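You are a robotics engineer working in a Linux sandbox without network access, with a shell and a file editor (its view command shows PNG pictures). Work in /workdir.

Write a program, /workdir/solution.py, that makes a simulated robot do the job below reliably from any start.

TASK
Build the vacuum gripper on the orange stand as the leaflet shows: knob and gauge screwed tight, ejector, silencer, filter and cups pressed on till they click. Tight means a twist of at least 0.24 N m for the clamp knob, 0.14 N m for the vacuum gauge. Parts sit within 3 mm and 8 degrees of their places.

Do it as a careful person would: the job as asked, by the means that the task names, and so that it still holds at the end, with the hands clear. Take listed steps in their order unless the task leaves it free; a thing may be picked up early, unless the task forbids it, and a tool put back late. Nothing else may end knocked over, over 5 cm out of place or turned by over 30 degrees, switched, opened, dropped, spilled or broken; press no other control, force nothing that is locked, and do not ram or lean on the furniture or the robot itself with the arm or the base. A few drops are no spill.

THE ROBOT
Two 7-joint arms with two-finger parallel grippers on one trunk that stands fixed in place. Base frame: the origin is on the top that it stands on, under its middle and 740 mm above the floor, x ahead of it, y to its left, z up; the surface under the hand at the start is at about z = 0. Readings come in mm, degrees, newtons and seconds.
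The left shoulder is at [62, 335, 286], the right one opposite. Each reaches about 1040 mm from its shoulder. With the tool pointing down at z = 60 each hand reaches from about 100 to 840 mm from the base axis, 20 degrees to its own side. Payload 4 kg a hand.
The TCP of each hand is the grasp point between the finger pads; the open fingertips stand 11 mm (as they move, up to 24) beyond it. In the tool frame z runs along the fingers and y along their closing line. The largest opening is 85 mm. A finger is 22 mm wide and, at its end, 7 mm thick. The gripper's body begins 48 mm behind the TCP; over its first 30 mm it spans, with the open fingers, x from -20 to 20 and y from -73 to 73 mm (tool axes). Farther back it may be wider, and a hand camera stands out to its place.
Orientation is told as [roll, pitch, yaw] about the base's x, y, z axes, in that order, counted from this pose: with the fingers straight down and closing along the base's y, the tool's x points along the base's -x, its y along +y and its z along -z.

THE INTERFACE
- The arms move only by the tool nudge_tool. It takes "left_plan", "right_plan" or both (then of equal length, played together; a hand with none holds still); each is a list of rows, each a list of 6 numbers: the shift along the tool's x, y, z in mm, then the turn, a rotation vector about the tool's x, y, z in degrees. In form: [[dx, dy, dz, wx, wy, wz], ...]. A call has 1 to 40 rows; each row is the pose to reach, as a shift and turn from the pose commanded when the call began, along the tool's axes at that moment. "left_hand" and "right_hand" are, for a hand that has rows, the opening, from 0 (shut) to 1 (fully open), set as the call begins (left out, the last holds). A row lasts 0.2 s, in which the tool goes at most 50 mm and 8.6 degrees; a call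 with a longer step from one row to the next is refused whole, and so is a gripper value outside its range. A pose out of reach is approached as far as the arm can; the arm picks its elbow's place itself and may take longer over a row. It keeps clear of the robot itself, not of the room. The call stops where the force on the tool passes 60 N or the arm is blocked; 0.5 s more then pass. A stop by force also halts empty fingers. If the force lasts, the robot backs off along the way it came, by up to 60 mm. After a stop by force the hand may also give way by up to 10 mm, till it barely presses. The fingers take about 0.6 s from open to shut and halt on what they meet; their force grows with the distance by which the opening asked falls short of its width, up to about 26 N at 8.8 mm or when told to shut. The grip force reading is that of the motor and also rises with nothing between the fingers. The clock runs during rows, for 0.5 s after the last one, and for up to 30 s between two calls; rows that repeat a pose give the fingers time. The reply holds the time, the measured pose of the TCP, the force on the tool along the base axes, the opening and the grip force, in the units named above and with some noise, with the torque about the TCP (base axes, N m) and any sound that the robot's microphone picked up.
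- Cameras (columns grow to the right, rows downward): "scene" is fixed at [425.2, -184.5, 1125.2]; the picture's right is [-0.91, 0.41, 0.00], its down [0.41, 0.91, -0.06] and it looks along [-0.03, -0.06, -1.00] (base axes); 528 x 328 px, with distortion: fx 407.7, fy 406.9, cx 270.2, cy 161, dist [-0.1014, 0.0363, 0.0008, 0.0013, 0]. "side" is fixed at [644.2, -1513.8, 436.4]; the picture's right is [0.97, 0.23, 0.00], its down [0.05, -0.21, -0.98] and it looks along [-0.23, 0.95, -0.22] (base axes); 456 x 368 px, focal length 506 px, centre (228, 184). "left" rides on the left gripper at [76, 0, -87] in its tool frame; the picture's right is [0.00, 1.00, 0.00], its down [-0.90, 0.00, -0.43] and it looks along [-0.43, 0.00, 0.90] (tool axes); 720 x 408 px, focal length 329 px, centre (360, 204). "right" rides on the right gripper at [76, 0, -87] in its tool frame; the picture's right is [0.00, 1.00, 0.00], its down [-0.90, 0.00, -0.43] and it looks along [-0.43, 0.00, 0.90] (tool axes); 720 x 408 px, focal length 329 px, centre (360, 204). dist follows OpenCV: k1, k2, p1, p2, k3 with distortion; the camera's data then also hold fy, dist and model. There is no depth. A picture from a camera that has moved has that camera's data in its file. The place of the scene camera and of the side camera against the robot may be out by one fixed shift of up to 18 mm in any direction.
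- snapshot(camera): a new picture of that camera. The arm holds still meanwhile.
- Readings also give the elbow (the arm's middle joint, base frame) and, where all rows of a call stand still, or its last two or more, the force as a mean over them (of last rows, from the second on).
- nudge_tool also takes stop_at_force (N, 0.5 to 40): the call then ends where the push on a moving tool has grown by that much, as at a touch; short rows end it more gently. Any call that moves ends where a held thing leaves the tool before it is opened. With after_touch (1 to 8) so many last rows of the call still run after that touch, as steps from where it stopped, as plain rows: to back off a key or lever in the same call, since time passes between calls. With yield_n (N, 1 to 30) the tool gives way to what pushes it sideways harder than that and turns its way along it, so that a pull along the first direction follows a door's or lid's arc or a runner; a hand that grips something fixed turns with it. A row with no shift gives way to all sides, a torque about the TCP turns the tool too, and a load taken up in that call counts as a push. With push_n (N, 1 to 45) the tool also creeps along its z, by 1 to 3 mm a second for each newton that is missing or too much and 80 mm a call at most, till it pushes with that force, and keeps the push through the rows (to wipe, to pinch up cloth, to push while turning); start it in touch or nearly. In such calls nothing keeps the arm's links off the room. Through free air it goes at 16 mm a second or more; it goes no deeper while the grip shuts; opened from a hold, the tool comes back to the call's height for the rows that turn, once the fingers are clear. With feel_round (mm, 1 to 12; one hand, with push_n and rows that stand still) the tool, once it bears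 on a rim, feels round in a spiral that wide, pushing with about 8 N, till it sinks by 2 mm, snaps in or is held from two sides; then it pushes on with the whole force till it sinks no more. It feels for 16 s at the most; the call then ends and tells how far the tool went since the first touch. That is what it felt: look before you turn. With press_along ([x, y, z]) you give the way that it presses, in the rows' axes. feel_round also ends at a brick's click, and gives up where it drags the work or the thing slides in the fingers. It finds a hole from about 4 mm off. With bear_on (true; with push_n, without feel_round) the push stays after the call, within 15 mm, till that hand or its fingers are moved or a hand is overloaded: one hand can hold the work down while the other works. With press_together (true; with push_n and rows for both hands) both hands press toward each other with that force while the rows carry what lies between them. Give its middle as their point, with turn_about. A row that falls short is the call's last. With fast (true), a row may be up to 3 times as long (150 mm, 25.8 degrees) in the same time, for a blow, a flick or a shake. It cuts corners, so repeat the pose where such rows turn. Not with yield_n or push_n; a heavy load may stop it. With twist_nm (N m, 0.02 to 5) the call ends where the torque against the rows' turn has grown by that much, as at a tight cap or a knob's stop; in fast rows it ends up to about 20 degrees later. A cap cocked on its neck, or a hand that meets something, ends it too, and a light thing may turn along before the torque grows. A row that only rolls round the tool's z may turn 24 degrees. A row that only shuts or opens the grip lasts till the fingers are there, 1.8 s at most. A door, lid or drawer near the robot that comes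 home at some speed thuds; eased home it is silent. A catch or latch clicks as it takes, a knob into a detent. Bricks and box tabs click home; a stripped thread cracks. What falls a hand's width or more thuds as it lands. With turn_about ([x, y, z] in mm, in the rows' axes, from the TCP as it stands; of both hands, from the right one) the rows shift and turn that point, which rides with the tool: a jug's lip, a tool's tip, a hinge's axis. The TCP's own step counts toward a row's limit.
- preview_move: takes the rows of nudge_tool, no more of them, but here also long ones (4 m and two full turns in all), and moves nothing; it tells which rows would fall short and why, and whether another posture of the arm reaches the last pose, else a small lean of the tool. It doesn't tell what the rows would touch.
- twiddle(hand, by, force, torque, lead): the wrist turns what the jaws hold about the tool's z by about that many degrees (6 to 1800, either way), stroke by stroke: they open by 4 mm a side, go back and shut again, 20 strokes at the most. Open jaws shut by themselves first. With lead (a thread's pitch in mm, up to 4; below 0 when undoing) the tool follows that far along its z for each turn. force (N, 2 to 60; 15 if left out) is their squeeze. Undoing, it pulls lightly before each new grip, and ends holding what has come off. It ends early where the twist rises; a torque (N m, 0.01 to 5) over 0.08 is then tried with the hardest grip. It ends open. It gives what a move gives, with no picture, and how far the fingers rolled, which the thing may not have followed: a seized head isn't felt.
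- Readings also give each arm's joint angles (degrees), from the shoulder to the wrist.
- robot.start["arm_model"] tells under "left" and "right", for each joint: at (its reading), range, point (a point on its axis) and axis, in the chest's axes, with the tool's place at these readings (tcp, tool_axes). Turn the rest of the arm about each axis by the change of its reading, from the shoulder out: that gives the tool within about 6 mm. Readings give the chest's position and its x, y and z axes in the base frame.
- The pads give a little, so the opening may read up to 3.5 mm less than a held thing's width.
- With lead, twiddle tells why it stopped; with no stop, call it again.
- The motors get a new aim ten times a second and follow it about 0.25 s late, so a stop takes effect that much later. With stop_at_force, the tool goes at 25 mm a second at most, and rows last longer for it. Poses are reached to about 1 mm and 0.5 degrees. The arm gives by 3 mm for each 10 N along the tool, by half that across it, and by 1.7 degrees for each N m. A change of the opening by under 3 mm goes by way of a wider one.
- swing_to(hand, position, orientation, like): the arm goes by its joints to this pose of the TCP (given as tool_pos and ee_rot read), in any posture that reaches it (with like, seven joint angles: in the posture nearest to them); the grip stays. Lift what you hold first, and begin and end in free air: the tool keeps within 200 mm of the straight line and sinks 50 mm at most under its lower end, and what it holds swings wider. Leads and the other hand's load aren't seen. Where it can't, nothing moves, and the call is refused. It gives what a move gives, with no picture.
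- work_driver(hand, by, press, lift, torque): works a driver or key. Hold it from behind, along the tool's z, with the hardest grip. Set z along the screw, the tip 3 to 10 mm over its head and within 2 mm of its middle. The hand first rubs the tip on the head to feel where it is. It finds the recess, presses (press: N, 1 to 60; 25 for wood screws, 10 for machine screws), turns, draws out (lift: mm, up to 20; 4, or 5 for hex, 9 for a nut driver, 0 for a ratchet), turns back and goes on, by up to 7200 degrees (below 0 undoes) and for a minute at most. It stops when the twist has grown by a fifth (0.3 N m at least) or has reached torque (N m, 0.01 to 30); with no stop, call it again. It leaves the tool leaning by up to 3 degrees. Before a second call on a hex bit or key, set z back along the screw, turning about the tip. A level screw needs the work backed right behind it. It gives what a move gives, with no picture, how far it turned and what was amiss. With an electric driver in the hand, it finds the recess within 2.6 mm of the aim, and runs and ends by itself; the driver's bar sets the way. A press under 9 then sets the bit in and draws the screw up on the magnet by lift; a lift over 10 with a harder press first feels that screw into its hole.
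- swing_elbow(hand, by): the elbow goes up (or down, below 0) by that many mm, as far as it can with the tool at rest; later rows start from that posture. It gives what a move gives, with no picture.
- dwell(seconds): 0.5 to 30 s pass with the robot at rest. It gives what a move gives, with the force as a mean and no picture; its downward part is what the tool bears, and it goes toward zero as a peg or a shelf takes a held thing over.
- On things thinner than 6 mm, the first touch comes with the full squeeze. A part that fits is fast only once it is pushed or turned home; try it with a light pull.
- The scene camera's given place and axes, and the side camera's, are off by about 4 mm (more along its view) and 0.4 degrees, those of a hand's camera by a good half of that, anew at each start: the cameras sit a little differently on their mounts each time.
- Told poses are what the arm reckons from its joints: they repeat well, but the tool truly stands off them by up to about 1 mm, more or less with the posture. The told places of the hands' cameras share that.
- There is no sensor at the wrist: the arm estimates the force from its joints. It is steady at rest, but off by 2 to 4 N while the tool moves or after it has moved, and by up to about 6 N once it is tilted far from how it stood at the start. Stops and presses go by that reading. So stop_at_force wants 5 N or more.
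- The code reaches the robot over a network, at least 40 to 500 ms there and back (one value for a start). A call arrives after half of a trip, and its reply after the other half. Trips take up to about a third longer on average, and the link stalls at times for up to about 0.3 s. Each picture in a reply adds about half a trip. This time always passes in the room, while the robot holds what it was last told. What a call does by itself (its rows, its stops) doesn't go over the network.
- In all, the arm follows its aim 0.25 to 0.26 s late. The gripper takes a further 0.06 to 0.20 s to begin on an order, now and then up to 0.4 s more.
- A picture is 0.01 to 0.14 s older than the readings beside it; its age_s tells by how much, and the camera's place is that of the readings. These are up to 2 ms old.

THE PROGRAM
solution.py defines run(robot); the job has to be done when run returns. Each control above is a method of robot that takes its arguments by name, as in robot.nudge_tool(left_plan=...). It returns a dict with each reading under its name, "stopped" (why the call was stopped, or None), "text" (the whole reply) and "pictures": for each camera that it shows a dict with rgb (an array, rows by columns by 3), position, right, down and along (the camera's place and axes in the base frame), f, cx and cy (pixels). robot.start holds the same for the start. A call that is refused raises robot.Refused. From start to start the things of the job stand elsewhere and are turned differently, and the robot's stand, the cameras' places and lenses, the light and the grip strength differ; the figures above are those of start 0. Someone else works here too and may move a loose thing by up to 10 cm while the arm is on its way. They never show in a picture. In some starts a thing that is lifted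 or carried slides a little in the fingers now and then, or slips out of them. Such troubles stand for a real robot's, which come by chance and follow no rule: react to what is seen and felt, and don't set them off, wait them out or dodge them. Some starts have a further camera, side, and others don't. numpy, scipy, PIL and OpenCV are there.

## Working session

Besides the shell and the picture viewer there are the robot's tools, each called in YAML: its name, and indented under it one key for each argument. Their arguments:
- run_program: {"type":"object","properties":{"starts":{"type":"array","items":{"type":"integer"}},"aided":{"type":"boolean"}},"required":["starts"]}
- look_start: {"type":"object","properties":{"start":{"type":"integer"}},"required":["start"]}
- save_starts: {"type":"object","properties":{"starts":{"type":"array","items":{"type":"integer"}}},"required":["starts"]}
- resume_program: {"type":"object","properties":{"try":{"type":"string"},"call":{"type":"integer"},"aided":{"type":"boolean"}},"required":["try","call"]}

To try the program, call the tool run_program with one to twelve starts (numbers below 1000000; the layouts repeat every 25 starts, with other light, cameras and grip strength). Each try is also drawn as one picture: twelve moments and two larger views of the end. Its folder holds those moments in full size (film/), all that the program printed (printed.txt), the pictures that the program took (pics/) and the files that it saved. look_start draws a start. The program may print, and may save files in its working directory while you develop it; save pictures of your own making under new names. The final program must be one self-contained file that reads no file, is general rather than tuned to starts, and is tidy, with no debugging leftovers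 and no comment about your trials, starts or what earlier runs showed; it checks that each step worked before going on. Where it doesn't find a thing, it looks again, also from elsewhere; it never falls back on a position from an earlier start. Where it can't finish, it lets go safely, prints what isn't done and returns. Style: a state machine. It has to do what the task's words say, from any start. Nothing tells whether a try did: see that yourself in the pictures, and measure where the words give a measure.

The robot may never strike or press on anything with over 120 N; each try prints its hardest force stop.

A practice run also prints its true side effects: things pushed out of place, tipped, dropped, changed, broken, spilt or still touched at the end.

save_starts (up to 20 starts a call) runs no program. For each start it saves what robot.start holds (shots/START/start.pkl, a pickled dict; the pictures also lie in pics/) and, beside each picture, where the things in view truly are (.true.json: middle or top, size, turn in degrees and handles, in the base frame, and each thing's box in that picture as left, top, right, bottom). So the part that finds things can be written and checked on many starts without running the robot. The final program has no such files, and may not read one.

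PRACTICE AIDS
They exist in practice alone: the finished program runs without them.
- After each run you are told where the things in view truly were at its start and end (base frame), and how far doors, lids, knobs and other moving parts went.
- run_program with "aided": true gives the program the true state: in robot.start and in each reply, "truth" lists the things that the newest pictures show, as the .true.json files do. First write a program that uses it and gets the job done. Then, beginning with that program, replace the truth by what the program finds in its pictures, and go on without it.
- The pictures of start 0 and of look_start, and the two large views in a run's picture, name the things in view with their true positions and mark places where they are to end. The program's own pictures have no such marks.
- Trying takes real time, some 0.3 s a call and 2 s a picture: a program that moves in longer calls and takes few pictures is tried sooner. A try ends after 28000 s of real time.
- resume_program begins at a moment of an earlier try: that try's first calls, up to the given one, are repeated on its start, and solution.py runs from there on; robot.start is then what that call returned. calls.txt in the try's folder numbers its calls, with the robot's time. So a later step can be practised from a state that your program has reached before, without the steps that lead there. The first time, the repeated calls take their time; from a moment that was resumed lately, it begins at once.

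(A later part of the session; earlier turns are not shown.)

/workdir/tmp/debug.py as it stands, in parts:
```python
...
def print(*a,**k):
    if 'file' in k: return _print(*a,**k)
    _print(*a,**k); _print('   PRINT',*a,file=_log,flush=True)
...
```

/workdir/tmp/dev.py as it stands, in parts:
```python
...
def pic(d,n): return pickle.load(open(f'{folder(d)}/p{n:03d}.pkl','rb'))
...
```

```bash
cd /workdir; cat src/k_job.py
```

```text
# ---------------------------------------------------------------- the job

TOUCH = 8.0   # the push that tells of a touch
PLAY = 11.0   # how much wider than a part the fingers open to let it go
MOST_TRIES = Counter(setbacks=12, trips=24, looks=60, searches=12, verifications=8)   # within one step of the leaflet


class State(Enum):
    SURVEY = auto()
    CHOOSE = auto()
    SEARCH = auto()
    APPROACH = auto()
    GRASP = auto()
    CARRY = auto()
    SET_DOWN = auto()
    ALIGN = auto()
    INSERT = auto()
    SCREW = auto()
    PRESS = auto()
    VERIFY = auto()
    RETAKE = auto()
    RECOVER = auto()
    FINISH = auto()


class Job:
    """The state machine. Each state is the method of its name, and returns the next state."""

    def __init__(self, robot):
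        self.link = Link(robot)
        self.arms = [Arm(self.link, "left"), Arm(self.link, "right")]
        self.world = World(self.arms)
        self.planner = Planner(self.arms, self.world)
        self.plan = None
        self.hold = None         # the tool's pose in the axes of the plan's part, while that is in the fingers
        self.on_pin = None       # how high over its seat the part is, once it has left the fingers there
        self.felt_home = False   # whether it was felt to seat, to click or to come tight
        self.in_sight = None     # the loose part that the hand has just had a close look at
        self.lead = None         # the region in which a part has gone missing
        self.tries = Counter()

    def run(self):
        state = State.SURVEY
        while state is not State.FINISH and self.tries["setbacks"] < MOST_TRIES["setbacks"] + 4:
            try:
                state = getattr(self, state.name.lower())()
            except Trouble as trouble:
                print(f"{state.name.lower()}: {trouble}")
                self.tries["setbacks"] += 1
                state = State.RECOVER
        self.finish()

    # -- the part in the fingers

    @property
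    def holding(self):
        return self.hold is not None

    @property
    def held(self):
        return Thing.at(self.plan.part.kind, self.plan.arm.pose @ inverse(self.hold))

    def load(self, arm):
        """Balls that fill what the arm holds, in tool axes."""
        if self.holding and arm is self.plan.arm:
            return carry_balls(inverse(self.hold), self.plan.part.shape.balls)
        return NO_BALLS

    def dropped(self):
        return self.holding and self.plan.arm.opening < 8

    def check_hold(self):
        if self.dropped():
            raise Trouble(f"the {self.plan.part.kind.name} has slipped out of the fingers")

    def take(self, tool):
        """Lowers the open fingers to the pose and shuts them on the plan's part."""
        arm, kind = self.plan.arm, self.plan.part.kind
        arm.glide(tool, step=10, stop_at_force=TOUCH)
        if arm.pose[2, 3] - tool[2, 3] > 2.5:
            raise Trouble(f"the fingers met something on their way down to the {kind.name}")
        arm.grip(0)
        found = arm.opening
        if not -4.5 < found - kind.width < 2:
            arm.grip(max(self.plan.opening, found + 8))
            raise Trouble(f"the fingers shut to {found:.0f} mm, which is not the {kind.name}")
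        self.hold = self.plan.hold

    def let_go(self):
        self.plan.arm.grip(self.plan.part.kind.width + PLAY)
        self.hold = None

    def measure_hold(self, view):
        """Fits the held part to the view, since it may have slid or turned between the pads."""
        part = Body(self.plan.part.shape, view.tool @ inverse(self.hold))
        anchor, fits = frame(view.tool[:3, :3], part.middle), []
        for slip in (np.eye(4), *(shift(z=slide) for slide in (5, 10)), *(shift(slide) for slide in (-10, -5, 5, 10)),
                     *(turn(y=pitch) for pitch in (-12, 12))):
            guess = anchor @ slip @ inverse(anchor)
            move, share = fit_edges([view], [Body(part.shape, guess @ part.pose)], (3, 0.3, 3, 0.2, 4, 0.3),
                                    (8, 5, 3, 2, 1.5), anchor=guess @ anchor)
            fits.append((share - 0.05 * bool(fits), move @ guess))
        _, move = max(fits, key=lambda fit: fit[0])
        change = difference(anchor, move @ anchor)
        if np.linalg.norm(change[:3]) < 2.5 and abs(change[4]) < 4:
            move, _ = fit_edges([view], [part], (1.5, 0.2, 0.6, 0.1, 0.5, 0.2), (6, 4, 3, 2, 1.5), anchor=anchor)
        self.hold = inverse(move @ part.pose) @ view.tool

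    def over_seat(self, height):
        """The tool's pose that has the part this high above its seat, as they were last seen."""
        plan = self.plan
        seat = self.world.seat(plan.step)
        yaw = 0 if plan.step.kind.sides else heading(plan.goal[:, 0]) - heading(seat[:, 0])
        return seat @ shift(z=height) @ turn(z=yaw) @ (self.hold if self.holding else plan.hold)

    def height(self):
        """How high above its seat the part is, by the pose of the tool."""
        return self.plan.arm.pose[2, 3] - self.over_seat(0)[2, 3]

    def lower(self, depth):
        """Goes straight down till the part touches, or would be that far below its seat."""
        arm = self.plan.arm
        arm.glide(lifted(arm.aim, self.over_seat(-depth)[2, 3] - arm.aim[2, 3]), step=3, rest=0, stop_at_force=TOUCH)
        self.check_hold()

    # -- getting about

    def go(self, arm, pose, **options):
        """A straight move through free air, that has to arrive."""
        for _ in range(2):
            reply = arm.glide(pose, **options)
            self.check_hold()
            if np.linalg.norm(difference(arm.pose, pose)) < 3:
                return
            if reply["stopped"]:
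                break
            arm.aim = arm.pose
        raise Trouble(f"the {arm.name} hand fell short of its pose")

    def rise(self, arm, gap=28):
        """Lifts the hand, and what it holds, till both are that far clear of everything."""
        carried, obstacles = np.r_[hand_balls(arm.opening), self.load(arm)], [TABLE_TOP, *self.world.bodies()]
        poses = [lifted(arm.aim, height) for height in range(10, 161, 10)]
        pose = max([arm.aim, *(pose for pose in poses if arm.reaches(pose, 2))],
                   key=lambda pose: clearance(carry_balls(pose, carried), obstacles, gap))
        if pose is not arm.aim:
            arm.glide(pose, step=15, rest=0)
            self.check_hold()

    def travel(self, arm, target):
        """Swings the arm to the target, round all that is known."""
        self.rise(arm)
        way = arm.route(target, [TABLE_TOP, *self.world.bodies(), *self.planner.other(arm).bodies()], self.load(arm))
        if way is None:
            raise Trouble(f"there is no clear way for the {arm.name} arm")
        for pose in way:
            arm.swing(pose)
            self.check_hold()

    def park(self, arm):
        if np.linalg.norm(difference(arm.aim, self.planner.parking[arm])) > 10:
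            self.travel(arm, self.planner.parking[arm])

    def set_out(self, arm, opening):
        """Clears the other arm away and opens this one's fingers in free air."""
        self.park(self.planner.other(arm))
        if abs(arm.opening - opening) > 3:
            self.rise(arm)
            arm.grip(opening)

    def come_down_to(self, arm, pose):
        """Brings the hand to the pose from straight above."""
        if apart(arm.aim[:3, 3], pose[:3, 3]) > 12 or np.linalg.norm(difference(arm.aim, pose)[3:]) > 16:
            self.travel(arm, lifted(pose, 30) if arm.reaches(lifted(pose, 30)) else pose)
        self.go(arm, pose)

    # -- looking

    def look(self, arm):
        view = arm.view(arm.picture(), self.planner.other(arm).bodies())
        view.judge_paints(arm.table_colour)
        return view

    def scan(self, region, height, views=()):
        """These views and further ones of the region, from as many places as it takes."""
        views, self.in_sight = list(views), None
        for arm, pose in self.planner.lookouts(region, height, views):
            try:
                self.set_out(arm, FULL_OPENING)
                self.travel(arm, pose)
            except Trouble as trouble:
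                print(f"look round: {trouble}")
                continue
            views.append(self.look(arm))
            if region is EVERYWHERE:
                views[-1].expect(self.world.bodies())
                self.world.inland_map = np.maximum(self.world.inland_map, map_table(views))
        return views

    def doubt(self, part):
        """Forgets where the part was, so that it is looked for round there."""
        self.world.loose.remove(part)
        self.lead = (part.middle[:2], 130 + part.shape.reach / 2)

    def look_closely(self, arm, part):
        """Checks from above that the part is where it is thought to be, and notes what has changed round it."""
        view = self.look(arm)
        if not self.world.confirm(view, part):
            self.doubt(part)
            raise Trouble(f"the {part.kind.name} isn't as it was")
        self.world.update([view], (part.middle[:2], 90))
        self.in_sight = part

    # -- the states

    def survey(self):
        """Draws the hands back, calibrates their cameras and finds everything on the table."""
        world, views = self.world, []
        for arm in self.arms:
            arm.glide(lifted(arm.aim, max(350 - arm.aim[2, 3], 0)), rest=0, opening=FULL_OPENING)
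            offset = arm.aim[:2, 3] - arm.chain.shoulder[:2]
            arm.glide(shift(*unit(offset) * 300 - offset) @ arm.aim, step=45)
        for yaw in (0, 50, 100):
            for arm in self.arms:
                arm.swing(shift(270, 150 * arm.side - 50, 350) @ turn(z=arm.side * yaw) @ DOWNWARD)
            for arm in self.arms:
                picture = arm.picture()
                if arm.table_colour is None:
                    arm.lens = calibrate_lens([self.link.robot.start["pictures"][arm.name], picture])
                    arm.table_colour = arm.view(picture, ()).table_colour()
                views.append(arm.view(picture, self.planner.other(arm).bodies()))
                views[-1].judge_paints(arm.table_colour)
            if world.find_stand(views):
                break
        else:
            raise Trouble("the stand is nowhere to be seen")
        self.planner.choose_parking()
        world.expect(views)
        views = self.scan(EVERYWHERE, 300, views) + self.scan((world.stand.middle[:2], 90), 190)
        world.find_furniture(views)
        world.update(views, EVERYWHERE)
        return State.SEARCH if world.missing() else State.CHOOSE

    def choose(self):
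        """Decides which part goes where next."""
        last, self.plan = self.plan, None
        if self.world.done == len(LEAFLET) or self.tries - MOST_TRIES:
            return State.FINISH
        plan = self.plan = None if self.lead else self.planner.next_plan()
        if plan is None:
            return State.SEARCH
        way = difference(plan.arm.aim, lifted(plan.grasp, LOOK_RISE))
        there = np.linalg.norm(way[:3]) < 14 and np.linalg.norm(way[3:]) < 17
        return State.GRASP if there and plan.part is self.in_sight and plan.arm is last.arm else State.APPROACH

    def search(self):
        """Looks afresh where a part has gone missing or, with no such lead, all over the table; then on the assembly."""
        world, kind = self.world, LEAFLET[self.world.done].kind
        self.tries["searches"] += 1
        region, self.lead = self.lead or EVERYWHERE, None
        if region is EVERYWHERE:
            self.tries["searches"] += 2
            self.planner.failures.clear()
            world.loose = [part for part in world.loose if part.kind is not kind]
        views = self.scan(region, (260 if region is EVERYWHERE else 210) + 20 * (self.tries["searches"] // 3 % 3 - 1))
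        if views:
            world.update(views, region)
        if world.missing() and apart(region[0], world.stand.middle) < region[1]:
            views = self.scan((world.stand.middle[:2], 120), 230, views)
            if views:
                world.find_fallen(views)
        return State.CHOOSE

    def approach(self):
        """Takes a close look at the part from above its grasp."""
        plan = self.plan
        self.tries["looks"] += 1
        self.set_out(plan.arm, wide_opening(plan.part.kind))
        self.come_down_to(plan.arm, lifted(plan.grasp, LOOK_RISE))
        self.look_closely(plan.arm, plan.part)
        return State.CHOOSE

    def grasp(self):
        """Picks the part up."""
        plan = self.plan
        self.tries["trips"] += 1
        self.in_sight = None
        self.go(plan.arm, lifted(plan.grasp, LOOK_RISE - 12), opening=plan.opening)
        self.doubt(plan.part)
        self.take(plan.grasp)
        self.lead = None
        self.go(plan.arm, lifted(plan.grasp, 25), step=8, rest=0)
        return State.CARRY

    def carry(self):
        """Brings the part over its place. The frame hides the stand, so it stops beside it for a look."""
        plan, arm = self.plan, self.plan.arm
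        if plan.step is None:
            self.come_down_to(arm, lifted(plan.goal @ self.hold, 45))
            return State.SET_DOWN
        self.tries["alignments"] = 0
        hover = plan.step.entry + HOVER
        asides = [shift(*plan.goal[:3, 1] * side) @ self.over_seat(hover + 20) for side in (-80, 80)]
        aside = next((pose for pose in asides if arm.reaches(pose, 8)), None)
        if plan.step.kind is FRAME and aside is not None:
            self.come_down_to(arm, aside)
            self.world.refit(self.look(arm), self.world.done, [self.held])
            self.go(arm, self.over_seat(hover + 20))
        self.come_down_to(arm, self.over_seat(hover))
        return State.ALIGN

    def set_down(self):
        """Stands the part on the table, and looks how it has come to rest."""
        plan, arm, world = self.plan, self.plan.arm, self.world
        view = self.look(arm)
        self.measure_hold(view)
        world.update([view], (plan.goal[:2, 3], 70), held=self.held)
        part, tool = Thing.at(plan.part.kind, plan.goal), plan.goal @ self.hold
        if clearance(part.balls(), world.loose) < 10:
            raise Trouble("the place on the table is taken")
        self.go(arm, lifted(tool, 14))
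        arm.glide(lifted(tool, -5), step=3, rest=0, stop_at_force=6)
        self.check_hold()
        self.let_go()
        world.loose.append(part)
        arm.glide(lifted(arm.aim, 25), step=8, rest=0)
        self.go(arm, lifted(tool, LOOK_RISE), opening=wide_opening(part.kind))
        self.look_closely(arm, part)
        return State.CHOOSE

    def align(self):
        """Measures the held part and its pin in one picture, and brings them in line."""
        arm, step = self.plan.arm, self.plan.step
        self.tries["alignments"] += 1
        if self.tries["alignments"] > 3:
            raise Trouble(f"the {step.kind.name} doesn't go onto its pin")
        view = self.look(arm)
        self.measure_hold(view)
        if step.kind is not FRAME:
            self.world.refit(view, self.world.done, [self.held])
        if tilt_of(self.hold) < 168 or not -6 < arm.opening - step.kind.width < 3:
            raise Trouble(f"the {step.kind.name} has turned in the fingers")
        self.go(arm, self.over_seat(step.entry + 4), step=5, rest=2)
        return State.INSERT

    def insert(self):
        """Lowers the part over its pin, and feels for the pin where the part lands on top of it."""
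        arm, step = self.plan.arm, self.plan.step
        self.link.clicked = self.felt_home = False
        self.lower(3)
        while self.height() > (2.5 if step.joint is Joint.LAID else step.entry - 2.2) and not self.link.clicked:
            stuck = self.height()
            arm.feel_round()
            self.check_hold()
            if self.height() > stuck - 1.5:
                self.go(arm, self.over_seat(step.entry + HOVER), step=8)
                return State.ALIGN
            self.lower(3)
        self.on_pin = self.height()
        if step.joint is Joint.LAID:
            self.felt_home = True
            self.let_go()
        return {Joint.LAID: State.VERIFY, Joint.SCREWED: State.SCREW, Joint.PRESSED: State.PRESS}[step.joint]

    def screw(self):
        """Takes the part anew, true to its thread, and turns it till it is tight."""
        arm, step = self.plan.arm, self.plan.step
        true = arm.aim @ inverse(self.hold) @ self.plan.hold
        self.let_go()
        self.go(arm, lifted(true, self.over_seat(self.on_pin)[2, 3] - true[2, 3]))
        stopped = None
        while not stopped and self.height() > -3:
            stopped = self.link.call("twiddle", hand=arm.name, by=1080, force=15, torque=step.twist, lead=1.25)["stopped"]
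            arm.aim = arm.pose
        self.felt_home = "torque asked" in (stopped or "")
        return State.VERIFY

    def press(self):
        """Presses the part on, a little harder each time, till it clicks."""
        for depth in (6, 9):
            if not self.link.clicked:
                self.lower(depth)
        self.let_go()
        self.felt_home = self.link.clicked
        return State.VERIFY

    def verify(self):
        """Looks whether the part sits at its place, from further sides if the first look leaves doubt."""
        arm, world, step = self.plan.arm, self.world, self.plan.step
        self.tries["verifications"] += 1
        above = max(step.entry, step.kind.shape.height - step.kind.tip) + 28
        arm.glide(lifted(arm.aim, max(above - self.height(), 0)), step=10)
        arm.grip(wide_opening(step.kind))
        sides = [pose for pose in (self.over_seat(above + 15) @ turn(z=yaw) for yaw in (70, -70)) if arm.reaches(pose)]
        sightings = []
        for side in (None, *sides):
            if side is not None:
                self.travel(arm, side)
            view = self.look(arm)
            world.refit(view, world.done + 1)
            sightings.append(world.measure(view, step))
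            share, height = sightings[-1]
            if share > 0.4 and height < 4 if self.felt_home else step.joint is Joint.LAID and share > 0.6 and height < 2:
                print(f"The {step.kind.name} is on.")
                world.done += 1
                self.on_pin, self.lead, self.tries = None, None, Counter()
                self.planner.failures.clear()
                return State.CHOOSE
        share, self.on_pin = max(sightings)
        if share > 0.55 and not self.tries - MOST_TRIES:
            return State.RETAKE
        self.on_pin, self.lead = None, (world.seat(step)[:2, 3], 200)
        raise Trouble(f"the {step.kind.name} isn't at its place")

    def retake(self):
        """Takes hold of a part that is on its pin but not home."""
        plan, tool = self.plan, self.over_seat(max(self.on_pin, 0))
        print(f"The {plan.step.kind.name} isn't home yet.")
        self.come_down_to(plan.arm, lifted(tool, LOOK_RISE - 12))
        plan.arm.grip(plan.step.kind.width + PLAY)
        self.take(tool)
        self.on_pin, self.tries["alignments"] = None, 0
        return State.INSERT

    def recover(self):
        """Gets the hands into free air. A part that is still held goes back to the table."""
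        plan, self.in_sight = self.plan, None
        if self.dropped():
            self.hold, self.felt_home, self.lead = None, False, (plan.arm.pose[:2, 3], 200)
            self.on_pin = 0.0 if plan.step and apart(self.lead[0], plan.goal[:2, 3]) < 15 else None
        elif plan:
            self.planner.failures.append((plan.arm, plan.goal @ plan.hold if self.holding else plan.grasp))
        for arm in self.arms:
            arm.aim = arm.pose
            self.rise(arm, 40 if self.holding else 70)
        if self.holding:
            self.on_pin = None
            plan = replace(plan, part=self.held, start=self.held.pose, hold=self.hold, step=None)
            self.plan = replace(plan, goal=self.planner.free_place(plan))
            return State.FINISH if self.plan.goal is None else State.CARRY
        if self.on_pin is not None:
            return State.VERIFY
        return State.CHOOSE if self.planner.parking else State.SURVEY

    def finish(self):
        """Puts down what is held, takes the hands away and tells what is left to do."""
        try:
            if self.holding:
                arm = self.plan.arm
                arm.glide(lifted(arm.aim, -arm.aim[2, 3]), step=12, rest=0, stop_at_force=TOUCH)
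                self.let_go()
            for arm in self.planner.parking:
                self.park(arm)
        except Trouble as trouble:
            print(f"finish: {trouble}")
        left = [step.kind.name for step in LEAFLET[self.world.done:]]
        print(f"Not done: {', '.join(left)}." if left else "The vacuum gripper is built.")


def run(robot):
    Job(robot).run()
```

```bash
cd /workdir; cat tmp/debug.py tmp/mk.sh tmp/dev.py tmp/lg.sh tmp/pics.py tmp/t_route.py tmp/t_plan.py tmp/truth.py; ls; ls tries 2>/dev/null | tail
```

```text
# ======== development harness
import pickle,time,os,sys,traceback
np.set_printoptions(suppress=True,precision=1,linewidth=200)
DBG=dict(n=0,pics=0,job=None,state=None,t0=time.time())
_log=open('log.txt','w')
def dlog(*a): print(*a,file=_log,flush=True)
def _extra(r):
    keys=('clock','left_','right_','chest')
    return ' | '.join(l for l in r['text'].split('\n') if l and not l.startswith(keys) and 'joints allow' not in l)[:260]
_call=Link.call
def call(self,control,**k):
    t=time.time(); DBG['n']+=1
    try: r=_call(self,control,**k)
    except Trouble as e: dlog(DBG['n'],control,k,'REFUSED',e); raise
    h=k.get('hand') or ('left' if 'left_plan' in k else 'right'); G=lambda w:np.array(r[f'{h}_{w}'])
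    o={a:(round(b,2) if isinstance(b,float) else b) for a,b in k.items() if a not in('hand','position','orientation','like','press_along') and not a.endswith('plan')}
    dlog(f"{DBG['n']:4d} t={r['clock']:.0f}/{time.time()-t:.1f} {control[:5]} {h[0]} {o or ''} p={G('tool_pos')} r={G('ee_rot')} F={G('force')} w={G('width')}",(G('joint angles').round() if control=='swing_to' else ''),_extra(r))
    return r
Link.call=call
def picture(self):
    r=self.link.robot.snapshot(camera=self.name); DBG['n']+=1; DBG['pics']+=1; job=DBG['job']
    e=dict(hand=self.name,pic=r['pictures'][self.name],reading={k:v for k,v in self.link.reading.items() if k not in('pictures','arm_model')},truth=r.get('truth'),state=DBG['state'],n=DBG['n'],job=freeze(job))
    pickle.dump(e,open(f"p{DBG['pics']:03d}.pkl",'wb')); dlog(f"{DBG['n']:4d} picture {DBG['pics']} {self.name} {DBG['state']}"); DBG['truth']=r.get('truth')
    return e['pic']
Arm.picture=picture
KINDS={k.name:k for k in list(globals().values()) if isinstance(k,Kind)}
def freeze(job):
    T=lambda t:(t.kind.name,t.pose,t.quality); w=job.world; p=job.plan
    return dict(done=w.done,furniture=[T(t) for t in w.furniture],loose=[T(t) for t in w.loose],leaflet=w.leaflet,frame=w.frame_pose,inland=np.minimum(w.inland_map,255).astype(np.uint8),
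      arms=[(a.aim,a.lens,a.table_colour) for a in job.arms],hold=job.hold,on_pin=job.on_pin,felt=job.felt_home,lead=job.lead,
      plan=p and dict(arm=p.arm.name,part=T(p.part),start=p.start,hold=p.hold,opening=p.opening,tilt=p.tilt,goal=p.goal,step=p.step and LEAFLET.index(p.step)))
def thaw(job,f):
    T=lambda t:Thing.at(KINDS[t[0]],t[1],t[2]); w=job.world
    w.done=f['done']; w.furniture=[T(t) for t in f['furniture']]; w.loose=[T(t) for t in f['loose']]; w.stand=w.furniture[0] if w.furniture else None
    w.leaflet=f['leaflet']; w.frame_pose=f['frame']; w.inland_map=f['inland'].astype(float)
    if w.leaflet is not None: w.room+=leaflet_bodies(w.leaflet); job.planner.choose_parking()
    for a,s in zip(job.arms,f['arms']): a.aim,a.lens,a.table_colour=s
    p=f['plan']; job.hold=f['hold'] if 'hold' in f else (p['hold'] if f['holding'] else None); job.on_pin=f.get('on_pin'); job.felt_home=f.get('felt',False); job.lead=f.get('lead')
    if p:
        part=next((t for t in w.loose if t.kind.name==p['part'][0] and np.allclose(t.pose,p['part'][1])),None) or T(p['part'])
        job.plan=Plan(job.arms[p['arm']=='right'],part,p['start'],p['hold'],p['opening'],p['tilt'],0,p['goal'],None if p['step'] is None else LEAFLET[p['step']])
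def say(t): return f"{t.kind.name.split()[-1]}{t.middle.round().astype(int)}"+(f"t{tilt_of(t.pose):.0f}" if tilt_of(t.pose)>3 else '')+f"q{t.quality:.2f}"
def _wrap(name):
    f=getattr(Job,name)
    def g(self):
        DBG['job']=self; DBG['state']=name; t=time.process_time(); n=DBG['n']
        if name!='survey': pickle.dump(dict(job=freeze(self),state=name),open(f's{n:04d}_{name}.pkl','wb'))
        dlog(f"== {name} (step {self.world.done}, call {n}, real {time.time()-DBG['t0']:.0f})")
        if DBG.get('stop') and DBG['stop'](self,name): return State.FINISH
        try: r=f(self)
        except Trouble as e: dlog('   TROUBLE',e); raise
        p=self.plan
        if name=='choose' and p: dlog(f"   plan {p.arm.name} {say(p.part)} slant {180-tilt_of(p.hold):.0f} open {p.opening} ->",'step' if p.step else p.goal[:3,3],f'cpu {time.process_time()-t:.1f}')
        if name in('survey','search'): dlog('   ',' '.join(say(t) for t in self.world.furniture+self.world.loose),f'cpu {time.process_time()-t:.1f}')
        if name=='align': dlog('   hold',difference(p.hold,self.hold),'seat',self.world.seat(p.step)[:3,3],round(heading(self.world.seat(p.step)[:,0]),1))
        if name=='insert': dlog(f'   height {self.on_pin} clicked {self.link.clicked}')
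        return r
    setattr(Job,name,g)
for _s in State:
    if _s is not State.FINISH: _wrap(_s.name.lower())
_measure=World.measure
def measure(self,view,step):
    r=_measure(self,view,step); dlog(f'   measure {step.kind.name} share {r[0]:.2f} height {r[1]:.1f}'); return r
World.measure=measure
_mh=Job.measure_hold
def mh(self,view):
    _mh(self,view); d=difference(self.plan.hold,self.hold)
    if np.linalg.norm(d)>2.5: dlog('   SLID',self.plan.part.kind.name,d)
Job.measure_hold=mh
_print=print
def print(*a,**k):
    if 'file' in k: return _print(*a,**k)
    _print(*a,**k); _print('   PRINT',*a,file=_log,flush=True)
RESUME=None
def run(robot):
    if RESUME:
        folder,name=RESUME; first=pickle.load(open(f'/workdir/runs/{folder}/first.pkl','rb')); now=robot.start
        class R:
            start={**first,**{k:v for k,v in now.items() if k!='pictures'}}
            def __getattr__(s,k): return getattr(robot,k)
        pickle.dump(first,open('first.pkl','wb'))
        job=Job(R()); s=pickle.load(open(f'/workdir/runs/{folder}/{name}.pkl','rb')); thaw(job,s['job']); DBG['n']=int(name[1:5])
        job.survey=lambda:State[s['state'].upper()]
    else:
        pickle.dump(robot.start,open('first.pkl','wb')); job=Job(robot)
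    DBG['job']=job
    try: job.run()
    except Exception: dlog(traceback.format_exc()); raise
#!/bin/bash
# mk.sh [extra python lines]
cd /workdir; cat src/*.py tmp/debug.py > solution.py; for l in "$@"; do echo "$l" >> solution.py; done
cd tmp && python3 -c "import sys; sys.path.insert(0,'..'); import solution" && echo built
import sys,pickle,glob,time,os
sys.path.insert(0,'/workdir/tmp')
def load(upto='z'):
    return ''.join(open(f).read() for f in sorted(glob.glob('/workdir/src/*.py')) if os.path.basename(f)[0]<=upto)
def start(s): return pickle.load(open(f'/workdir/shots/{s}/start.pkl','rb'))
def tiles(T,n,name='/workdir/tmp/show.png'):
    import numpy as np,cv2
    T=list(T); h=max(t.shape[0] for t in T); w=max(t.shape[1] for t in T)
    T=[np.pad(t,((0,h-t.shape[0]+2),(0,w-t.shape[1]+2),(0,0))) for t in T]
    while len(T)%n: T.append(T[0]*0)
    cv2.imwrite(name,np.vstack([np.hstack(T[i:i+n]) for i in range(0,len(T),n)])[...,::-1])
def overlay(g,view,bodies,hiders=(),size=500,pad=8,box=None):
    import numpy as np,cv2
    P=[]
    for b in bodies:
        e=b.shape.edges(g['carry'](g['inverse'](b.pose),view.eye)); P.append(g['carry'](b.pose,e[:,:3]))
    P=np.vstack(P); P=P[view.shows(P,[*bodies,*hiders])]; uv=view.project(P)
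    if len(uv)==0: return np.zeros((10,10,3),np.uint8)
    lo=np.maximum(uv.min(0).astype(int)-pad,0); hi=uv.max(0).astype(int)+pad+1
    if box: lo,hi=np.array(box[:2]),np.array(box[2:])
    im=view.rgb[lo[1]:hi[1],lo[0]:hi[0]]; k=size/max(im.shape[:2])
    im=cv2.resize(im,None,fx=k,fy=k,interpolation=cv2.INTER_CUBIC)
    for a in (uv-lo+.5)*k-.5: cv2.circle(im,tuple(np.round(a).astype(int)),1,(0,255,255),-1)
    return im
def mkview(g,pic,pos,lens,width=85.0):
    import numpy as np
    tool=g['frame'](np.array([pic['right'],pic['down'],pic['along']]).T@g['LENS'][:3,:3].T,pos)
    v=g['View'](pic,tool@lens,[g['Body'](g['finger_shape'](min(width,85)),tool)]); v.tool=tool
    return v
def ortho(v,c,half,z,res=0.5,yaw=0):
    import numpy as np,cv2
    a=np.arange(-half[0],half[0],res); b=np.arange(-half[1],half[1],res)
    X,Y=np.meshgrid(a,-b); co,si=np.cos(np.radians(yaw)),np.sin(np.radians(yaw))
    P=np.stack([c[0]+co*X-si*Y,c[1]+si*X+co*Y,0*X+z],-1)
    im=cv2.remap(v.rgb,v.project(P).astype(np.float32),None,cv2.INTER_CUBIC)
    for t in np.arange(-400,401,20):
        u=int(round((t+half[0])/res)); w=int(round((half[1]-t)/res))
        if 0<=u<im.shape[1]: im[:6,u]=255; im[-6:,u]=255; cv2.putText(im,str(t),(u-10,18),0,.33,(0,0,255),1)
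        if 0<=w<im.shape[0]: im[w,:6]=255; im[w,-6:]=255; cv2.putText(im,str(t),(8,w+4),0,.33,(0,0,255),1)
    return im
def logs(run):
    out={}
    for d in sorted(glob.glob(f'/workdir/runs/{run}_start*')):
        if os.path.exists(d+'/log.pkl'): out[int(d.split('start')[1])]=pickle.load(open(d+'/log.pkl','rb'))
    return out
class FakeRobot:
    class Refused(Exception): pass
    def __init__(s,start): s.start=start
def mkviews(g,L,cal=2):
    link=g['Link'](FakeRobot(L['start'])); arms={h:g['Arm'](link,h) for h in ('left','right')}; V=[]
    for h,a in arms.items():
        a.lens=g['calibrate_lens']([L['start']['pictures'][h]]+[e['pic'] for e in L['log'] if e['hand']==h][:cal-1])
    for e in L['log']:
        link.reading=e['reading']; a=arms[e['hand']]; o=arms['left' if e['hand']=='right' else 'right']
        v=a.view(e['pic'],o.bodies()); v.hand=e['hand']
        if a.table_colour is None: a.table_colour=v.table_colour()
        v.judge_paints(a.table_colour); V.append(v)
    return arms,V
def harness(g):
    src=open('/workdir/tmp/debug.py').read(); exec(src[src.index('KINDS='):src.index('def _wrap')],g)
def folder(d): return d if d.startswith('/') else f'/workdir/runs/{d}'
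def job_of(g,d,frozen=None,reading=None):
    job=g['Job'](FakeRobot(pickle.load(open(folder(d)+'/first.pkl','rb'))))
    if frozen: g['thaw'](job,frozen)
    if reading: job.link.reading=reading
    return job
def pic(d,n): return pickle.load(open(f'{folder(d)}/p{n:03d}.pkl','rb'))
def view_of(g,d,n,lens=None):
    e=pic(d,n); job=job_of(g,d,e['job'],e['reading']); a=job.arms[e['hand']=='right']
    if lens: a.lens,a.table_colour=lens[e['hand']=='right'][1:]
    v=a.view(e['pic'],job.planner.other(a).bodies()); v.judge_paints(a.table_colour); v.hand=e['hand']
    return job,v,e
def survey_views(g,d):
    f=sorted(glob.glob(folder(d)+'/s*_choose.pkl'))[0]; J=pickle.load(open(f,'rb'))['job']; V=[]; n=1
    while os.path.exists(f'{folder(d)}/p{n:03d}.pkl') and pic(d,n)['state']=='survey': V.append(view_of(g,d,n,J['arms'])[1]); n+=1
    return job_of(g,d,J),V
def crops(V,P,r=45,size=200):
    import numpy as np,cv2
    T=[]
    for i,v in enumerate(V):
        u=v.project(np.array(P,float))
        if v.contains(u,-10):
            k=r*v.focal/np.linalg.norm(v.eye-P); M=np.array([[2*k/size,0,u[0]-k],[0,2*k/size,u[1]-k]])
            im=cv2.warpAffine(v.rgb,M,(size,size),flags=cv2.INTER_CUBIC|cv2.WARP_INVERSE_MAP); cv2.putText(im,str(i+1),(3,12),0,.4,(0,0,255),1); T.append(im)
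    return T
#!/bin/bash
# lg.sh run from to [width]: the log between two call numbers
awk -v a=$2 -v b=$3 '{ if ($1 ~ /^[0-9]+$/) n=$1; if (n>=a && n<=b) print }' /workdir/runs/$1/log.txt | sed -e 's/the force on the tool changed by as much as was asked.*/FORCE/; s/  */ /g; s/\[ /[/g; s/ F=\[[^]]*\]//; s/ t=[0-9]*\/[0-9.]*//; s/, real [0-9]*//; s/\.0\b//g' | cut -c1-${4:-200}
from dev import *
import numpy as np,cv2
d=sys.argv[1]; T=[]
for n in sys.argv[2:]:
    im=pic(d,int(n))['pic']['rgb'].copy(); cv2.putText(im,n,(5,20),0,.6,(0,0,255),2); T.append(im)
tiles(T,2)
from dev import *
import re
exec(load('k')); g=globals(); harness(g); np.set_printoptions(suppress=True,precision=0,linewidth=200)
def state(d,name):
    s=pickle.load(open(f'{folder(d)}/{name}.pkl','rb')); job=job_of(g,d,s['job']); job.link.reading=r=dict(job.link.reading)
    for a in job.arms: r[a.name+'_joint angles']=a.chain.solve(a.aim); r[a.name+'_width']=56
    return job
if __name__=='__main__':
  for d in sorted(glob.glob('/workdir/runs/016*')):
    L=open(d+'/log.txt').read().split('\n'); seen=set()
    for i,l in enumerate(L):
        if 'TROUBLE there is no clear' in l:
            h=next(x for x in L[i::-1] if x.startswith('==')); st=h.split()[1]; n=int(re.search(r'call (\d+)',h).group(1))
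            if n in seen: continue
            seen.add(n); job=state(d,f's{n:04d}_{st}'); p=job.plan; a=p.arm; o=job.planner.other(a); job.link.reading[o.name+'_joint angles']=o.chain.solve(job.planner.parking[o])
            T=lifted(p.grasp,LOOK_RISE) if st=='approach' else lifted(p.goal@job.hold,45)
            if a.reaches(lifted(T,30)): T=lifted(T,30)
            obs=[TABLE_TOP,*job.world.room,*o.bodies()]; names='table foot mast baseL baseR board lfoot wall upper fore hand'.split()
            print(d[-3:],n,st,a.name,a.aim[:3,3],a.chain.solve(a.aim),'->',T[:3,3],a.chain.solve(T))
            c=hand_balls(56); w=lambda way:{n:round(x) for n,b in zip(names,obs) if (x:=a.gap_along(way,c,[b]))<25}
            print('   at start',w([a.aim]),'target',{n:round(x) for n,b in zip(names,obs) if (x:=clearance(a.balls(a.chain.solve(T),c),[b],60))<60})
            for way in ([T],[a.raised(T,220),T],[a.raised(a.aim,360),a.beside_shoulder(-50,330,380),a.raised(T,360),T]):
                print('   ',[None if q is None else q[:3,3] for q in way[:-1]],all(q is not None for q in way) and w(way))
from dev import *
from multiprocessing import Pool
exec(load('k')); g=globals(); harness(g); np.set_printoptions(suppress=True,precision=0); cv2.setNumThreads(1)
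def one(d):
    s=int(d.split('start')[1]); f=sorted(glob.glob(d+'/s*_choose.pkl'))[0]; job=job_of(g,d,pickle.load(open(f,'rb'))['job']); w=job.world; P=job.planner
    if os.environ.get('RE'):
        job,V=survey_views(g,d); w=job.world; P=job.planner; w.loose=[]; w.expect(V); w.inland_map=map_table(V); w.update(V,EVERYWHERE)
    job.link.reading=dict(job.link.reading); out=[]; t0=time.process_time(); worst=0
    def put(a,p): a.aim=p; job.link.reading[a.name+'_joint angles']=a.chain.solve(p)
    for a in job.arms: put(a,P.parking[a])
    for _ in range(40):
        if w.done==16: break
        t=time.process_time(); p=P.next_plan(); worst=max(worst,time.process_time()-t)
        if p is None: out.append(f'STUCK at {LEAFLET[w.done].kind.name} '+' '.join(say(t) for t in w.loose if t.kind is LEAFLET[w.done].kind)); break
        put(P.other(p.arm),P.parking[P.other(p.arm)]); put(p.arm,lifted(p.goal@p.hold,60)); w.loose.remove(p.part)
        tag=p.arm.name[0].upper()+p.part.kind.name.split()[-1][:4]+('' if p.opening>p.part.kind.width+8 else '!')
        if p.step: w.done+=1; out.append(tag)
        else: w.loose.append(Thing.at(p.part.kind,p.goal,0.8)); out.append(f'({tag}{180-tilt_of(p.hold):.0f})')
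    return f"{s} cpu {time.process_time()-t0:.0f}/{worst:.0f} "+' '.join(out)
D=[d for run in sys.argv[1:] for d in sorted(glob.glob(f'/workdir/runs/{run}*')) if glob.glob(d+'/s*_choose.pkl')]
with Pool(2) as PP:
    for r in PP.imap(one,D): print(r,flush=True)
import json,glob
def truth(s):
    out=[]
    for c in ('scene','left','right','side'):
        try: T=json.load(open(f'/workdir/shots/{s}/pics/000_{c}.true.json'))['things']
        except FileNotFoundError: continue
        for t in T:
            if not any(o['name']==t['name'] and o['centre']==t['centre'] for o in out): out.append(t)
    return out
if __name__=='__main__':
    for s in range(25):
        T=truth(s)
        print(s,len(T),[ (t['name'],t['centre'],t['tilt'],t['foot_top_z']) for t in T if t['tilt']!=0 or t['foot_top_z'][0]!=0 and t['name']!='washer'])
    keys=set()
    for s in range(25):
        for t in truth(s): keys|=set(t); keys.add(t['name'])
    print(keys)
pics
runs
shots
solution.py
src
start0
tmp
```

```bash
cd /workdir; ls runs | tr '\n' ' '; cat > tmp/t_truth.py <<'E'
from dev import *
d=sys.argv[1]; name=sys.argv[2]
for n in sys.argv[3:]:
    e=pic(d,int(n))
    print(n,e['n'],e['state'],[(t['name'],t['centre'],t.get('tilt')) for t in (e['truth'] or []) if name in t['name']])
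E
OMP_NUM_THREADS=1 python3 tmp/t_truth.py 016_start301 cup 14 15 16 17 18 19 20; grep -n -E "^==|plan|PRINT|TROUBLE" runs/016_start301/log.txt | sed -n 1,70p | cut -c1-170
```

```text
003_start8 004_start8 005_start8 006_start8 009_start8 010_start8 011_start8 012_start8 013_start100 013_start104 013_start110 013_start113 013_start116 013_start122 014_start201 014_start202 014_start205 014_start209 015_start200 015_start205 015_start207 015_start209 016_start301 016_start302 016_start313 016_start324 14 43 survey [('suction cup', [340.0, -150.0, 14.0], 0), ('suction cup', [231.0, -623.0, 14.0], 0), ('suction cup', [339.0, -672.0, 14.0], 0), ('suction cup', [278.0, -319.0, 14.0], 0)]
15 45 survey [('suction cup', [340.0, -150.0, 14.0], 0), ('suction cup', [231.0, -623.0, 14.0], 0), ('suction cup', [339.0, -672.0, 14.0], 0), ('suction cup', [278.0, -319.0, 14.0], 0)]
16 52 approach [('suction cup', [340.0, -150.0, 14.0], 0), ('suction cup', [231.0, -623.0, 14.0], 0), ('suction cup', [339.0, -672.0, 14.0], 0), ('suction cup', [278.0, -319.0, 14.0], 0)]
17 60 search [('suction cup', [340.0, -150.0, 14.0], 0), ('suction cup', [231.0, -623.0, 14.0], 0), ('suction cup', [339.0, -672.0, 14.0], 0), ('suction cup', [220.0, -318.0, 14.0], 180)]
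18 62 search [('suction cup', [340.0, -150.0, 14.0], 0), ('suction cup', [231.0, -623.0, 14.0], 0), ('suction cup', [339.0, -672.0, 14.0], 0), ('suction cup', [220.0, -318.0, 14.0], 180)]
19 64 search [('suction cup', [340.0, -150.0, 14.0], 0), ('suction cup', [231.0, -623.0, 14.0], 0), ('suction cup', [339.0, -672.0, 14.0], 0), ('suction cup', [220.0, -318.0, 14.0], 180)]
20 68 approach [('suction cup', [340.0, -150.0, 14.0], 0), ('suction cup', [231.0, -623.0, 14.0], 0), ('suction cup', [339.0, -672.0, 14.0], 0), ('suction cup', [220.0, -318.0, 14.0], 180)]
1:== survey (step 0, call 0, real 0)
48:== choose (step 0, call 45, real 144)
49:   plan left cup[ 279 -319   13]q0.80 slant 0 open 46 -> [ 370.  -100.     0.1] cpu 1.8
50:== approach (step 0, call 45, real 146)
58:== choose (step 0, call 52, real 176)
59:   plan left cup[ 278 -319   13]q0.75 slant 0 open 46 -> [ 370.  -100.     0.1] cpu 1.7
60:== grasp (step 0, call 52, real 177)
65:   TROUBLE the fingers shut to 0 mm, which is not the suction cup
66:   PRINT grasp: the fingers shut to 0 mm, which is not the suction cup
67:== recover (step 0, call 56, real 186)
69:== choose (step 0, call 57, real 188)
70:== search (step 0, call 57, real 188)
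79:== choose (step 0, call 64, real 209)
80:   plan left sleeve[ 290 -160   18]q0.84 slant 0 open 32 -> [ 310.  -100.     0.1] cpu 1.1
81:== approach (step 0, call 64, real 210)
86:== choose (step 0, call 68, real 221)
87:   plan left sleeve[ 290 -160   18]q0.89 slant 0 open 32 -> [ 310.  -100.     0.1] cpu 0.5
88:== grasp (step 0, call 68, real 222)
93:== carry (step 0, call 72, real 231)
97:== set_down (step 0, call 75, real 257)
105:== choose (step 0, call 82, real 271)
106:   plan left cup[ 340 -150   14]q0.86 slant 0 open 46 -> [ 390.  -100.     0.1] cpu 1.6
107:== approach (step 0, call 82, real 272)
111:== choose (step 0, call 85, real 279)
112:   plan left cup[ 340 -151   14]q0.93 slant 0 open 46 -> [ 390.  -100.     0.1] cpu 1.2
113:== grasp (step 0, call 85, real 281)
118:== carry (step 0, call 89, real 290)
122:== set_down (step 0, call 92, real 311)
130:== choose (step 0, call 99, real 324)
131:   plan right plate[ 379 -348    6]q0.86 slant 0 open 68 -> [150.  20.   0.] cpu 7.1
132:== approach (step 0, call 99, real 331)
139:== choose (step 0, call 105, real 353)
140:   plan right plate[ 379 -348    5]q0.92 slant 0 open 68 -> [150.  20.   0.] cpu 8.0
141:== grasp (step 0, call 105, real 361)
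146:== carry (step 0, call 109, real 376)
151:== set_down (step 0, call 113, real 391)
159:== choose (step 0, call 120, real 405)
160:   plan left plate[150  20   6]q0.88 slant 0 open 68 -> step cpu 2.1
161:== approach (step 0, call 120, real 407)
168:== choose (step 0, call 126, real 427)
169:   plan left plate[150  20   6]q0.92 slant 0 open 68 -> step cpu 1.9
170:== grasp (step 0, call 126, real 429)
175:== carry (step 0, call 130, real 438)
179:== align (step 0, call 133, real 461)
183:== insert (step 0, call 135, real 465)
187:== verify (step 0, call 137, real 474)
192:   PRINT The adapter plate is on.
193:== choose (step 1, call 140, real 478)
194:   plan left frame[255  47  29]q0.90 slant 0 open 66 -> step cpu 1.7
195:== approach (step 1, call 140, real 480)
199:== choose (step 1, call 143, real 486)
200:   plan left frame[254  46  30]q0.92 slant 0 open 66 -> step cpu 1.7
201:== grasp (step 1, call 143, real 487)
206:== carry (step 1, call 147, real 497)
214:== align (step 1, call 154, real 512)
218:== insert (step 1, call 156, real 516)
222:== verify (step 1, call 158, real 522)
227:   PRINT The gripper frame is on.
228:== choose (step 2, call 161, real 527)
229:   plan left washer[ 158 -302   15]q0.72 slant 30 open 38 -> [ 170. -220.    3.] cpu 1.3
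230:== approach (step 2, call 161, real 528)
235:== choose (step 2, call 165, real 539)
236:   plan left washer[ 158 -302   15]q0.85 slant 30 open 38 -> [ 170. -220.    3.] cpu 1.3
237:== grasp (step 2, call 165, real 540)
242:== carry (step 2, call 169, real 547)
246:   TROUBLE swing_to was refused: it found no way there; nothing moved
247:   PRINT carry: swing_to was refused: it found no way there; nothing moved
248:== recover (step 2, call 172, real 551)
249:== carry (step 2, call 172, real 551)
252:   TROUBLE swing_to was refused: it found no way there; nothing moved
```

```bash
cd /workdir; sed -n 50,70p runs/016_start301/log.txt | cut -c1-330; cat runs/016_start301/calls.txt | sed -n 50,60p | cut -c1-200; OMP_NUM_THREADS=1 python3 tmp/pics.py 016_start301 16 17
```

```text
== approach (step 0, call 45, real 146)
  46 t=163/14.6 swing r  p=[ 148.8 -574.4  480.6] r=[ -0.1   0.3 110. ] F=[-0.1  1.3  1.2] w=85.1 [-64.  -6.   5.  80.   0. 106.  -0.] 
  47 t=164/1.4 nudge l {'left_hand': 0.66} p=[149.  574.2 479.9] r=[   0.1    0.2 -110. ] F=[ 0.1  2.  -0.6] w=56.3  
  48 t=170/4.8 swing l  p=[272.3  77.2 379.5] r=[  0.1   0.  130. ] F=[0.5 0.8 0.2] w=56.3 [ 36.   3. -14.  90.   1.  87.  -0.] 
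  49 t=174/3.0 swing l  p=[ 250.5 -233.9  359.4] r=[ 0.1  0.  90.2] F=[-0.4  3.2  0.8] w=56.3 [ 71.  44.  -2.  31.   1. 105.  18.] 
  50 t=176/2.2 swing l  p=[ 279.1 -319.   123.3] r=[ 0.2  0.  90.2] F=[0.7 1.6 0.1] w=56.3 [71. 63. -2. 35.  2. 82. 18.] 
  51 t=177/1.2 nudge l  p=[ 278.8 -318.9   93.5] r=[ 0.2  0.1 90.3] F=[-0.2  1.2 -0.9] w=56.3  
  52 picture 16 left approach
== choose (step 0, call 52, real 176)
   plan left cup[ 278 -319   13]q0.75 slant 0 open 46 -> [ 370.  -100.     0.1] cpu 1.7
== grasp (step 0, call 52, real 177)
  53 t=181/3.2 nudge l {'left_hand': 0.54} p=[ 278.8 -318.7   81.1] r=[ 0.2  0.  89.7] F=[-0.8  0.7 -0.1] w=46.4  
  54 t=184/2.6 nudge l {'stop_at_force': 8.0} p=[ 278.1 -319.    30.6] r=[ 0.2  0.  89.8] F=[-0.4  0.7 -0.2] w=46.4  
  55 t=185/1.8 nudge l {'left_hand': 0.0} p=[ 278.3 -319.    31.4] r=[ 0.2  0.  89.8] F=[ 0.2  0.1 -0.7] w=0.0  
  56 t=186/1.2 nudge l {'left_hand': 0.54} p=[ 278.3 -318.9   31.2] r=[ 0.2  0.  89.8] F=[ 0.3  0.5 -1. ] w=46.9  
   TROUBLE the fingers shut to 0 mm, which is not the suction cup
   PRINT grasp: the fingers shut to 0 mm, which is not the suction cup
== recover (step 0, call 56, real 186)
  57 t=189/2.1 nudge l  p=[ 278.  -318.8  151.4] r=[ 0.2  0.1 89.8] F=[-1.7  1.5 -3. ] w=46.9  
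== choose (step 0, call 57, real 188)
== search (step 0, call 57, real 188)
50 175.9 s swing_to
51 177.2 s nudge_tool
52 177.3 s snapshot
53 181.0 s nudge_tool
54 183.9 s nudge_tool
55 185.1 s nudge_tool
56 186.4 s nudge_tool
57 188.7 s nudge_tool
58 190.1 s nudge_tool
59 191.6 s swing_to
60 191.8 s snapshot
```

View /workdir/tmp/show.png

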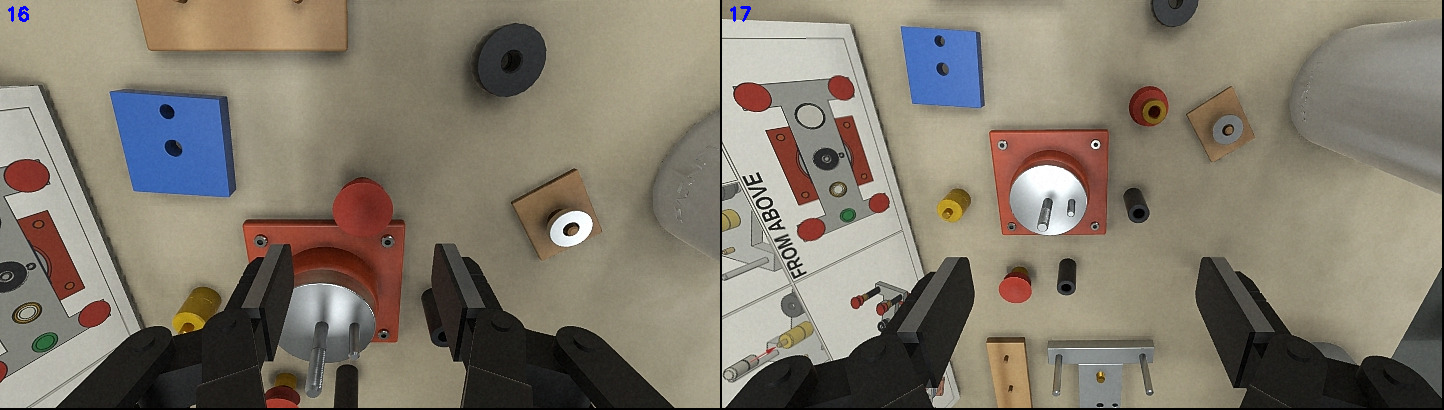

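```bash
cd /workdir; cat > solution.py <<'E'
import pickle
def run(robot):
    for h in ('left','right'):
        r=robot.snapshot(camera=h)
        pickle.dump(r,open(f'snap_{h}.pkl','wb'))
    print([(t['name'],t['centre'],t.get('tilt'),t.get('turn')) for t in r['truth'] if 'cup' in t['name'] or 'plate' in t['name'] or 'stand' in t['name']])
    print(r['text'][:600])
E
grep -n -A14 "== align (step 0" runs/016_start324/log.txt | head -40 | cut -c1-300
```

```text
169:== align (step 0, call 133, real 433)
170- 134 picture 35 left align
171- 135 t=384/1.8 nudge l  p=[ 251.6 -100.1  107.8] r=[ 0.   0.2 -0.1] F=[-0.2 -0.1 -1. ] w=54.0  
172-   hold [ 0.4 -0.  -1.3 -0.   0.2 -0. ] seat [252.1 -99.8  39.3] -90.0
173-== insert (step 0, call 135, real 436)
174- 136 t=387/5.4 nudge l {'stop_at_force': 8.0} p=[251.5 -99.9  69.3] r=[ 0.  -0.1  0.1] F=[-1.  -0.9 -1.5] w=54.0  stopped in row 16 (left hand): the force on the tool changed by as much as was asked; the commanded pose now lies on the row's line, as far along as the tool got
175- 137 t=405/24.7 nudge l {'push_n': 11, 'feel_round': 4} p=[ 251.2 -100.7   69. ] r=[ 0.  -0.3 -1.4] F=[8.7 1.7 5.3] w=54.0  the left tool went since the first touch: [-0.5, -0.4, -0.1]
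176- 138 t=406/1.6 nudge l  p=[ 251.1 -100.6   69.2] r=[ 0.  -0.4 -1.3] F=[ 9.2 -0.4 -0.4] w=54.0  
177- 139 t=408/3.1 nudge l  p=[245.  -97.9 117.2] r=[0.3 0.3 0.3] F=[-0.9 -0.4  6.9] w=0.0  stopped in row 7 (left hand): the held thing left the tool; the commanded pose is now the measured one
178-   TROUBLE the adapter plate has slipped out of the fingers
179-   PRINT insert: the adapter plate has slipped out of the fingers
180-== recover (step 0, call 139, real 471)
181- 140 t=410/1.2 nudge l  p=[243.4 -97.4 125. ] r=[0.4 0.5 0.2] F=[-1.3 -0.7 -1. ] w=0.0  stopped in row 3 (left hand): the held thing left the tool; the commanded pose is now the measured one
182-== verify (step 0, call 140, real 472)
183- 141 t=411/1.0 nudge l  p=[243.1 -96.1 129. ] r=[0.6 0.6 0.2] F=[-0.8 -0.7 -1.8] w=0.0  
```

resume_program:
  try: "016_start301"
  call: 54
  aided: true

```text
start 301: the program ran to its end; ended at 184 s after 2 calls; force stops 0; side effects: none; picture: runs/017_start301/film.png
truly, at the start (base frame, mm): adapter plate middle [379.0, -348.0, 6.0], turned -4.0 degrees; gripper frame middle [254.0, 47.0, 29.0], turned -90.0 degrees; washer middle [158.0, -302.0, 15.0], turned -57.0 degrees; stem sleeve middle [144.0, -156.0, 18.0], turned -152.0 degrees; stem sleeve middle [461.0, 94.0, 18.0], turned 106.0 degrees; stem sleeve middle [228.0, -237.0, 18.0], turned 113.0 degrees; stem sleeve middle [290.0, -160.0, 18.0], turned 149.0 degrees; clamp knob middle [209.0, -391.0, 8.0], turned 79.0 degrees; vacuum gauge middle [292.0, -516.0, 23.0], turned 36.0 degrees; ejector middle [389.0, -235.0, 17.0], turned 22.0 degrees; silencer middle [422.0, -526.0, 12.0], turned 93.0 degrees; air filter middle [512.0, -451.0, 16.0], turned 11.0 degrees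; suction cup middle [340.0, -150.0, 14.0], turned 128.0 degrees; suction cup middle [231.0, -623.0, 14.0], turned -58.0 degrees; suction cup middle [339.0, -672.0, 14.0], turned 17.0 degrees; suction cup middle [278.0, -319.0, 14.0], turned 31.0 degrees
truly, at the end (base frame, mm): adapter plate middle [379.0, -348.0, 6.0], turned -4.0 degrees; gripper frame middle [254.0, 47.0, 29.0], turned -90.0 degrees; washer middle [158.0, -302.0, 15.0], turned -57.0 degrees; stem sleeve middle [144.0, -156.0, 18.0], turned -152.0 degrees; stem sleeve middle [461.0, 94.0, 18.0], turned 106.0 degrees; stem sleeve middle [228.0, -237.0, 18.0], turned 113.0 degrees; stem sleeve middle [290.0, -160.0, 18.0], turned 149.0 degrees; clamp knob middle [209.0, -391.0, 8.0], turned 79.0 degrees; vacuum gauge middle [292.0, -516.0, 23.0], turned 36.0 degrees; ejector middle [389.0, -235.0, 17.0], turned 22.0 degrees; silencer middle [422.0, -526.0, 12.0], turned 93.0 degrees; air filter middle [512.0, -451.0, 16.0], turned 11.0 degrees; suction cup middle [340.0, -150.0, 14.0], turned 128.0 degrees; suction cup middle [231.0, -623.0, 14.0], turned -58.0 degrees; suction cup middle [339.0, -672.0, 14.0], turned 17.0 degrees; suction cup middle [220.0, -318.0, 14.0], turned 160.0 degrees
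[('adapter plate', [379.0, -348.0, 6.0], 0, None), ('suction cup', [340.0, -150.0, 14.0], 0, None), ('suction cup', [231.0, -623.0, 14.0], 0, None), ('suction cup', [339.0, -672.0, 14.0], 0, None), ('suction cup', [220.0, -318.0, 14.0], 180, None)]
taken
```

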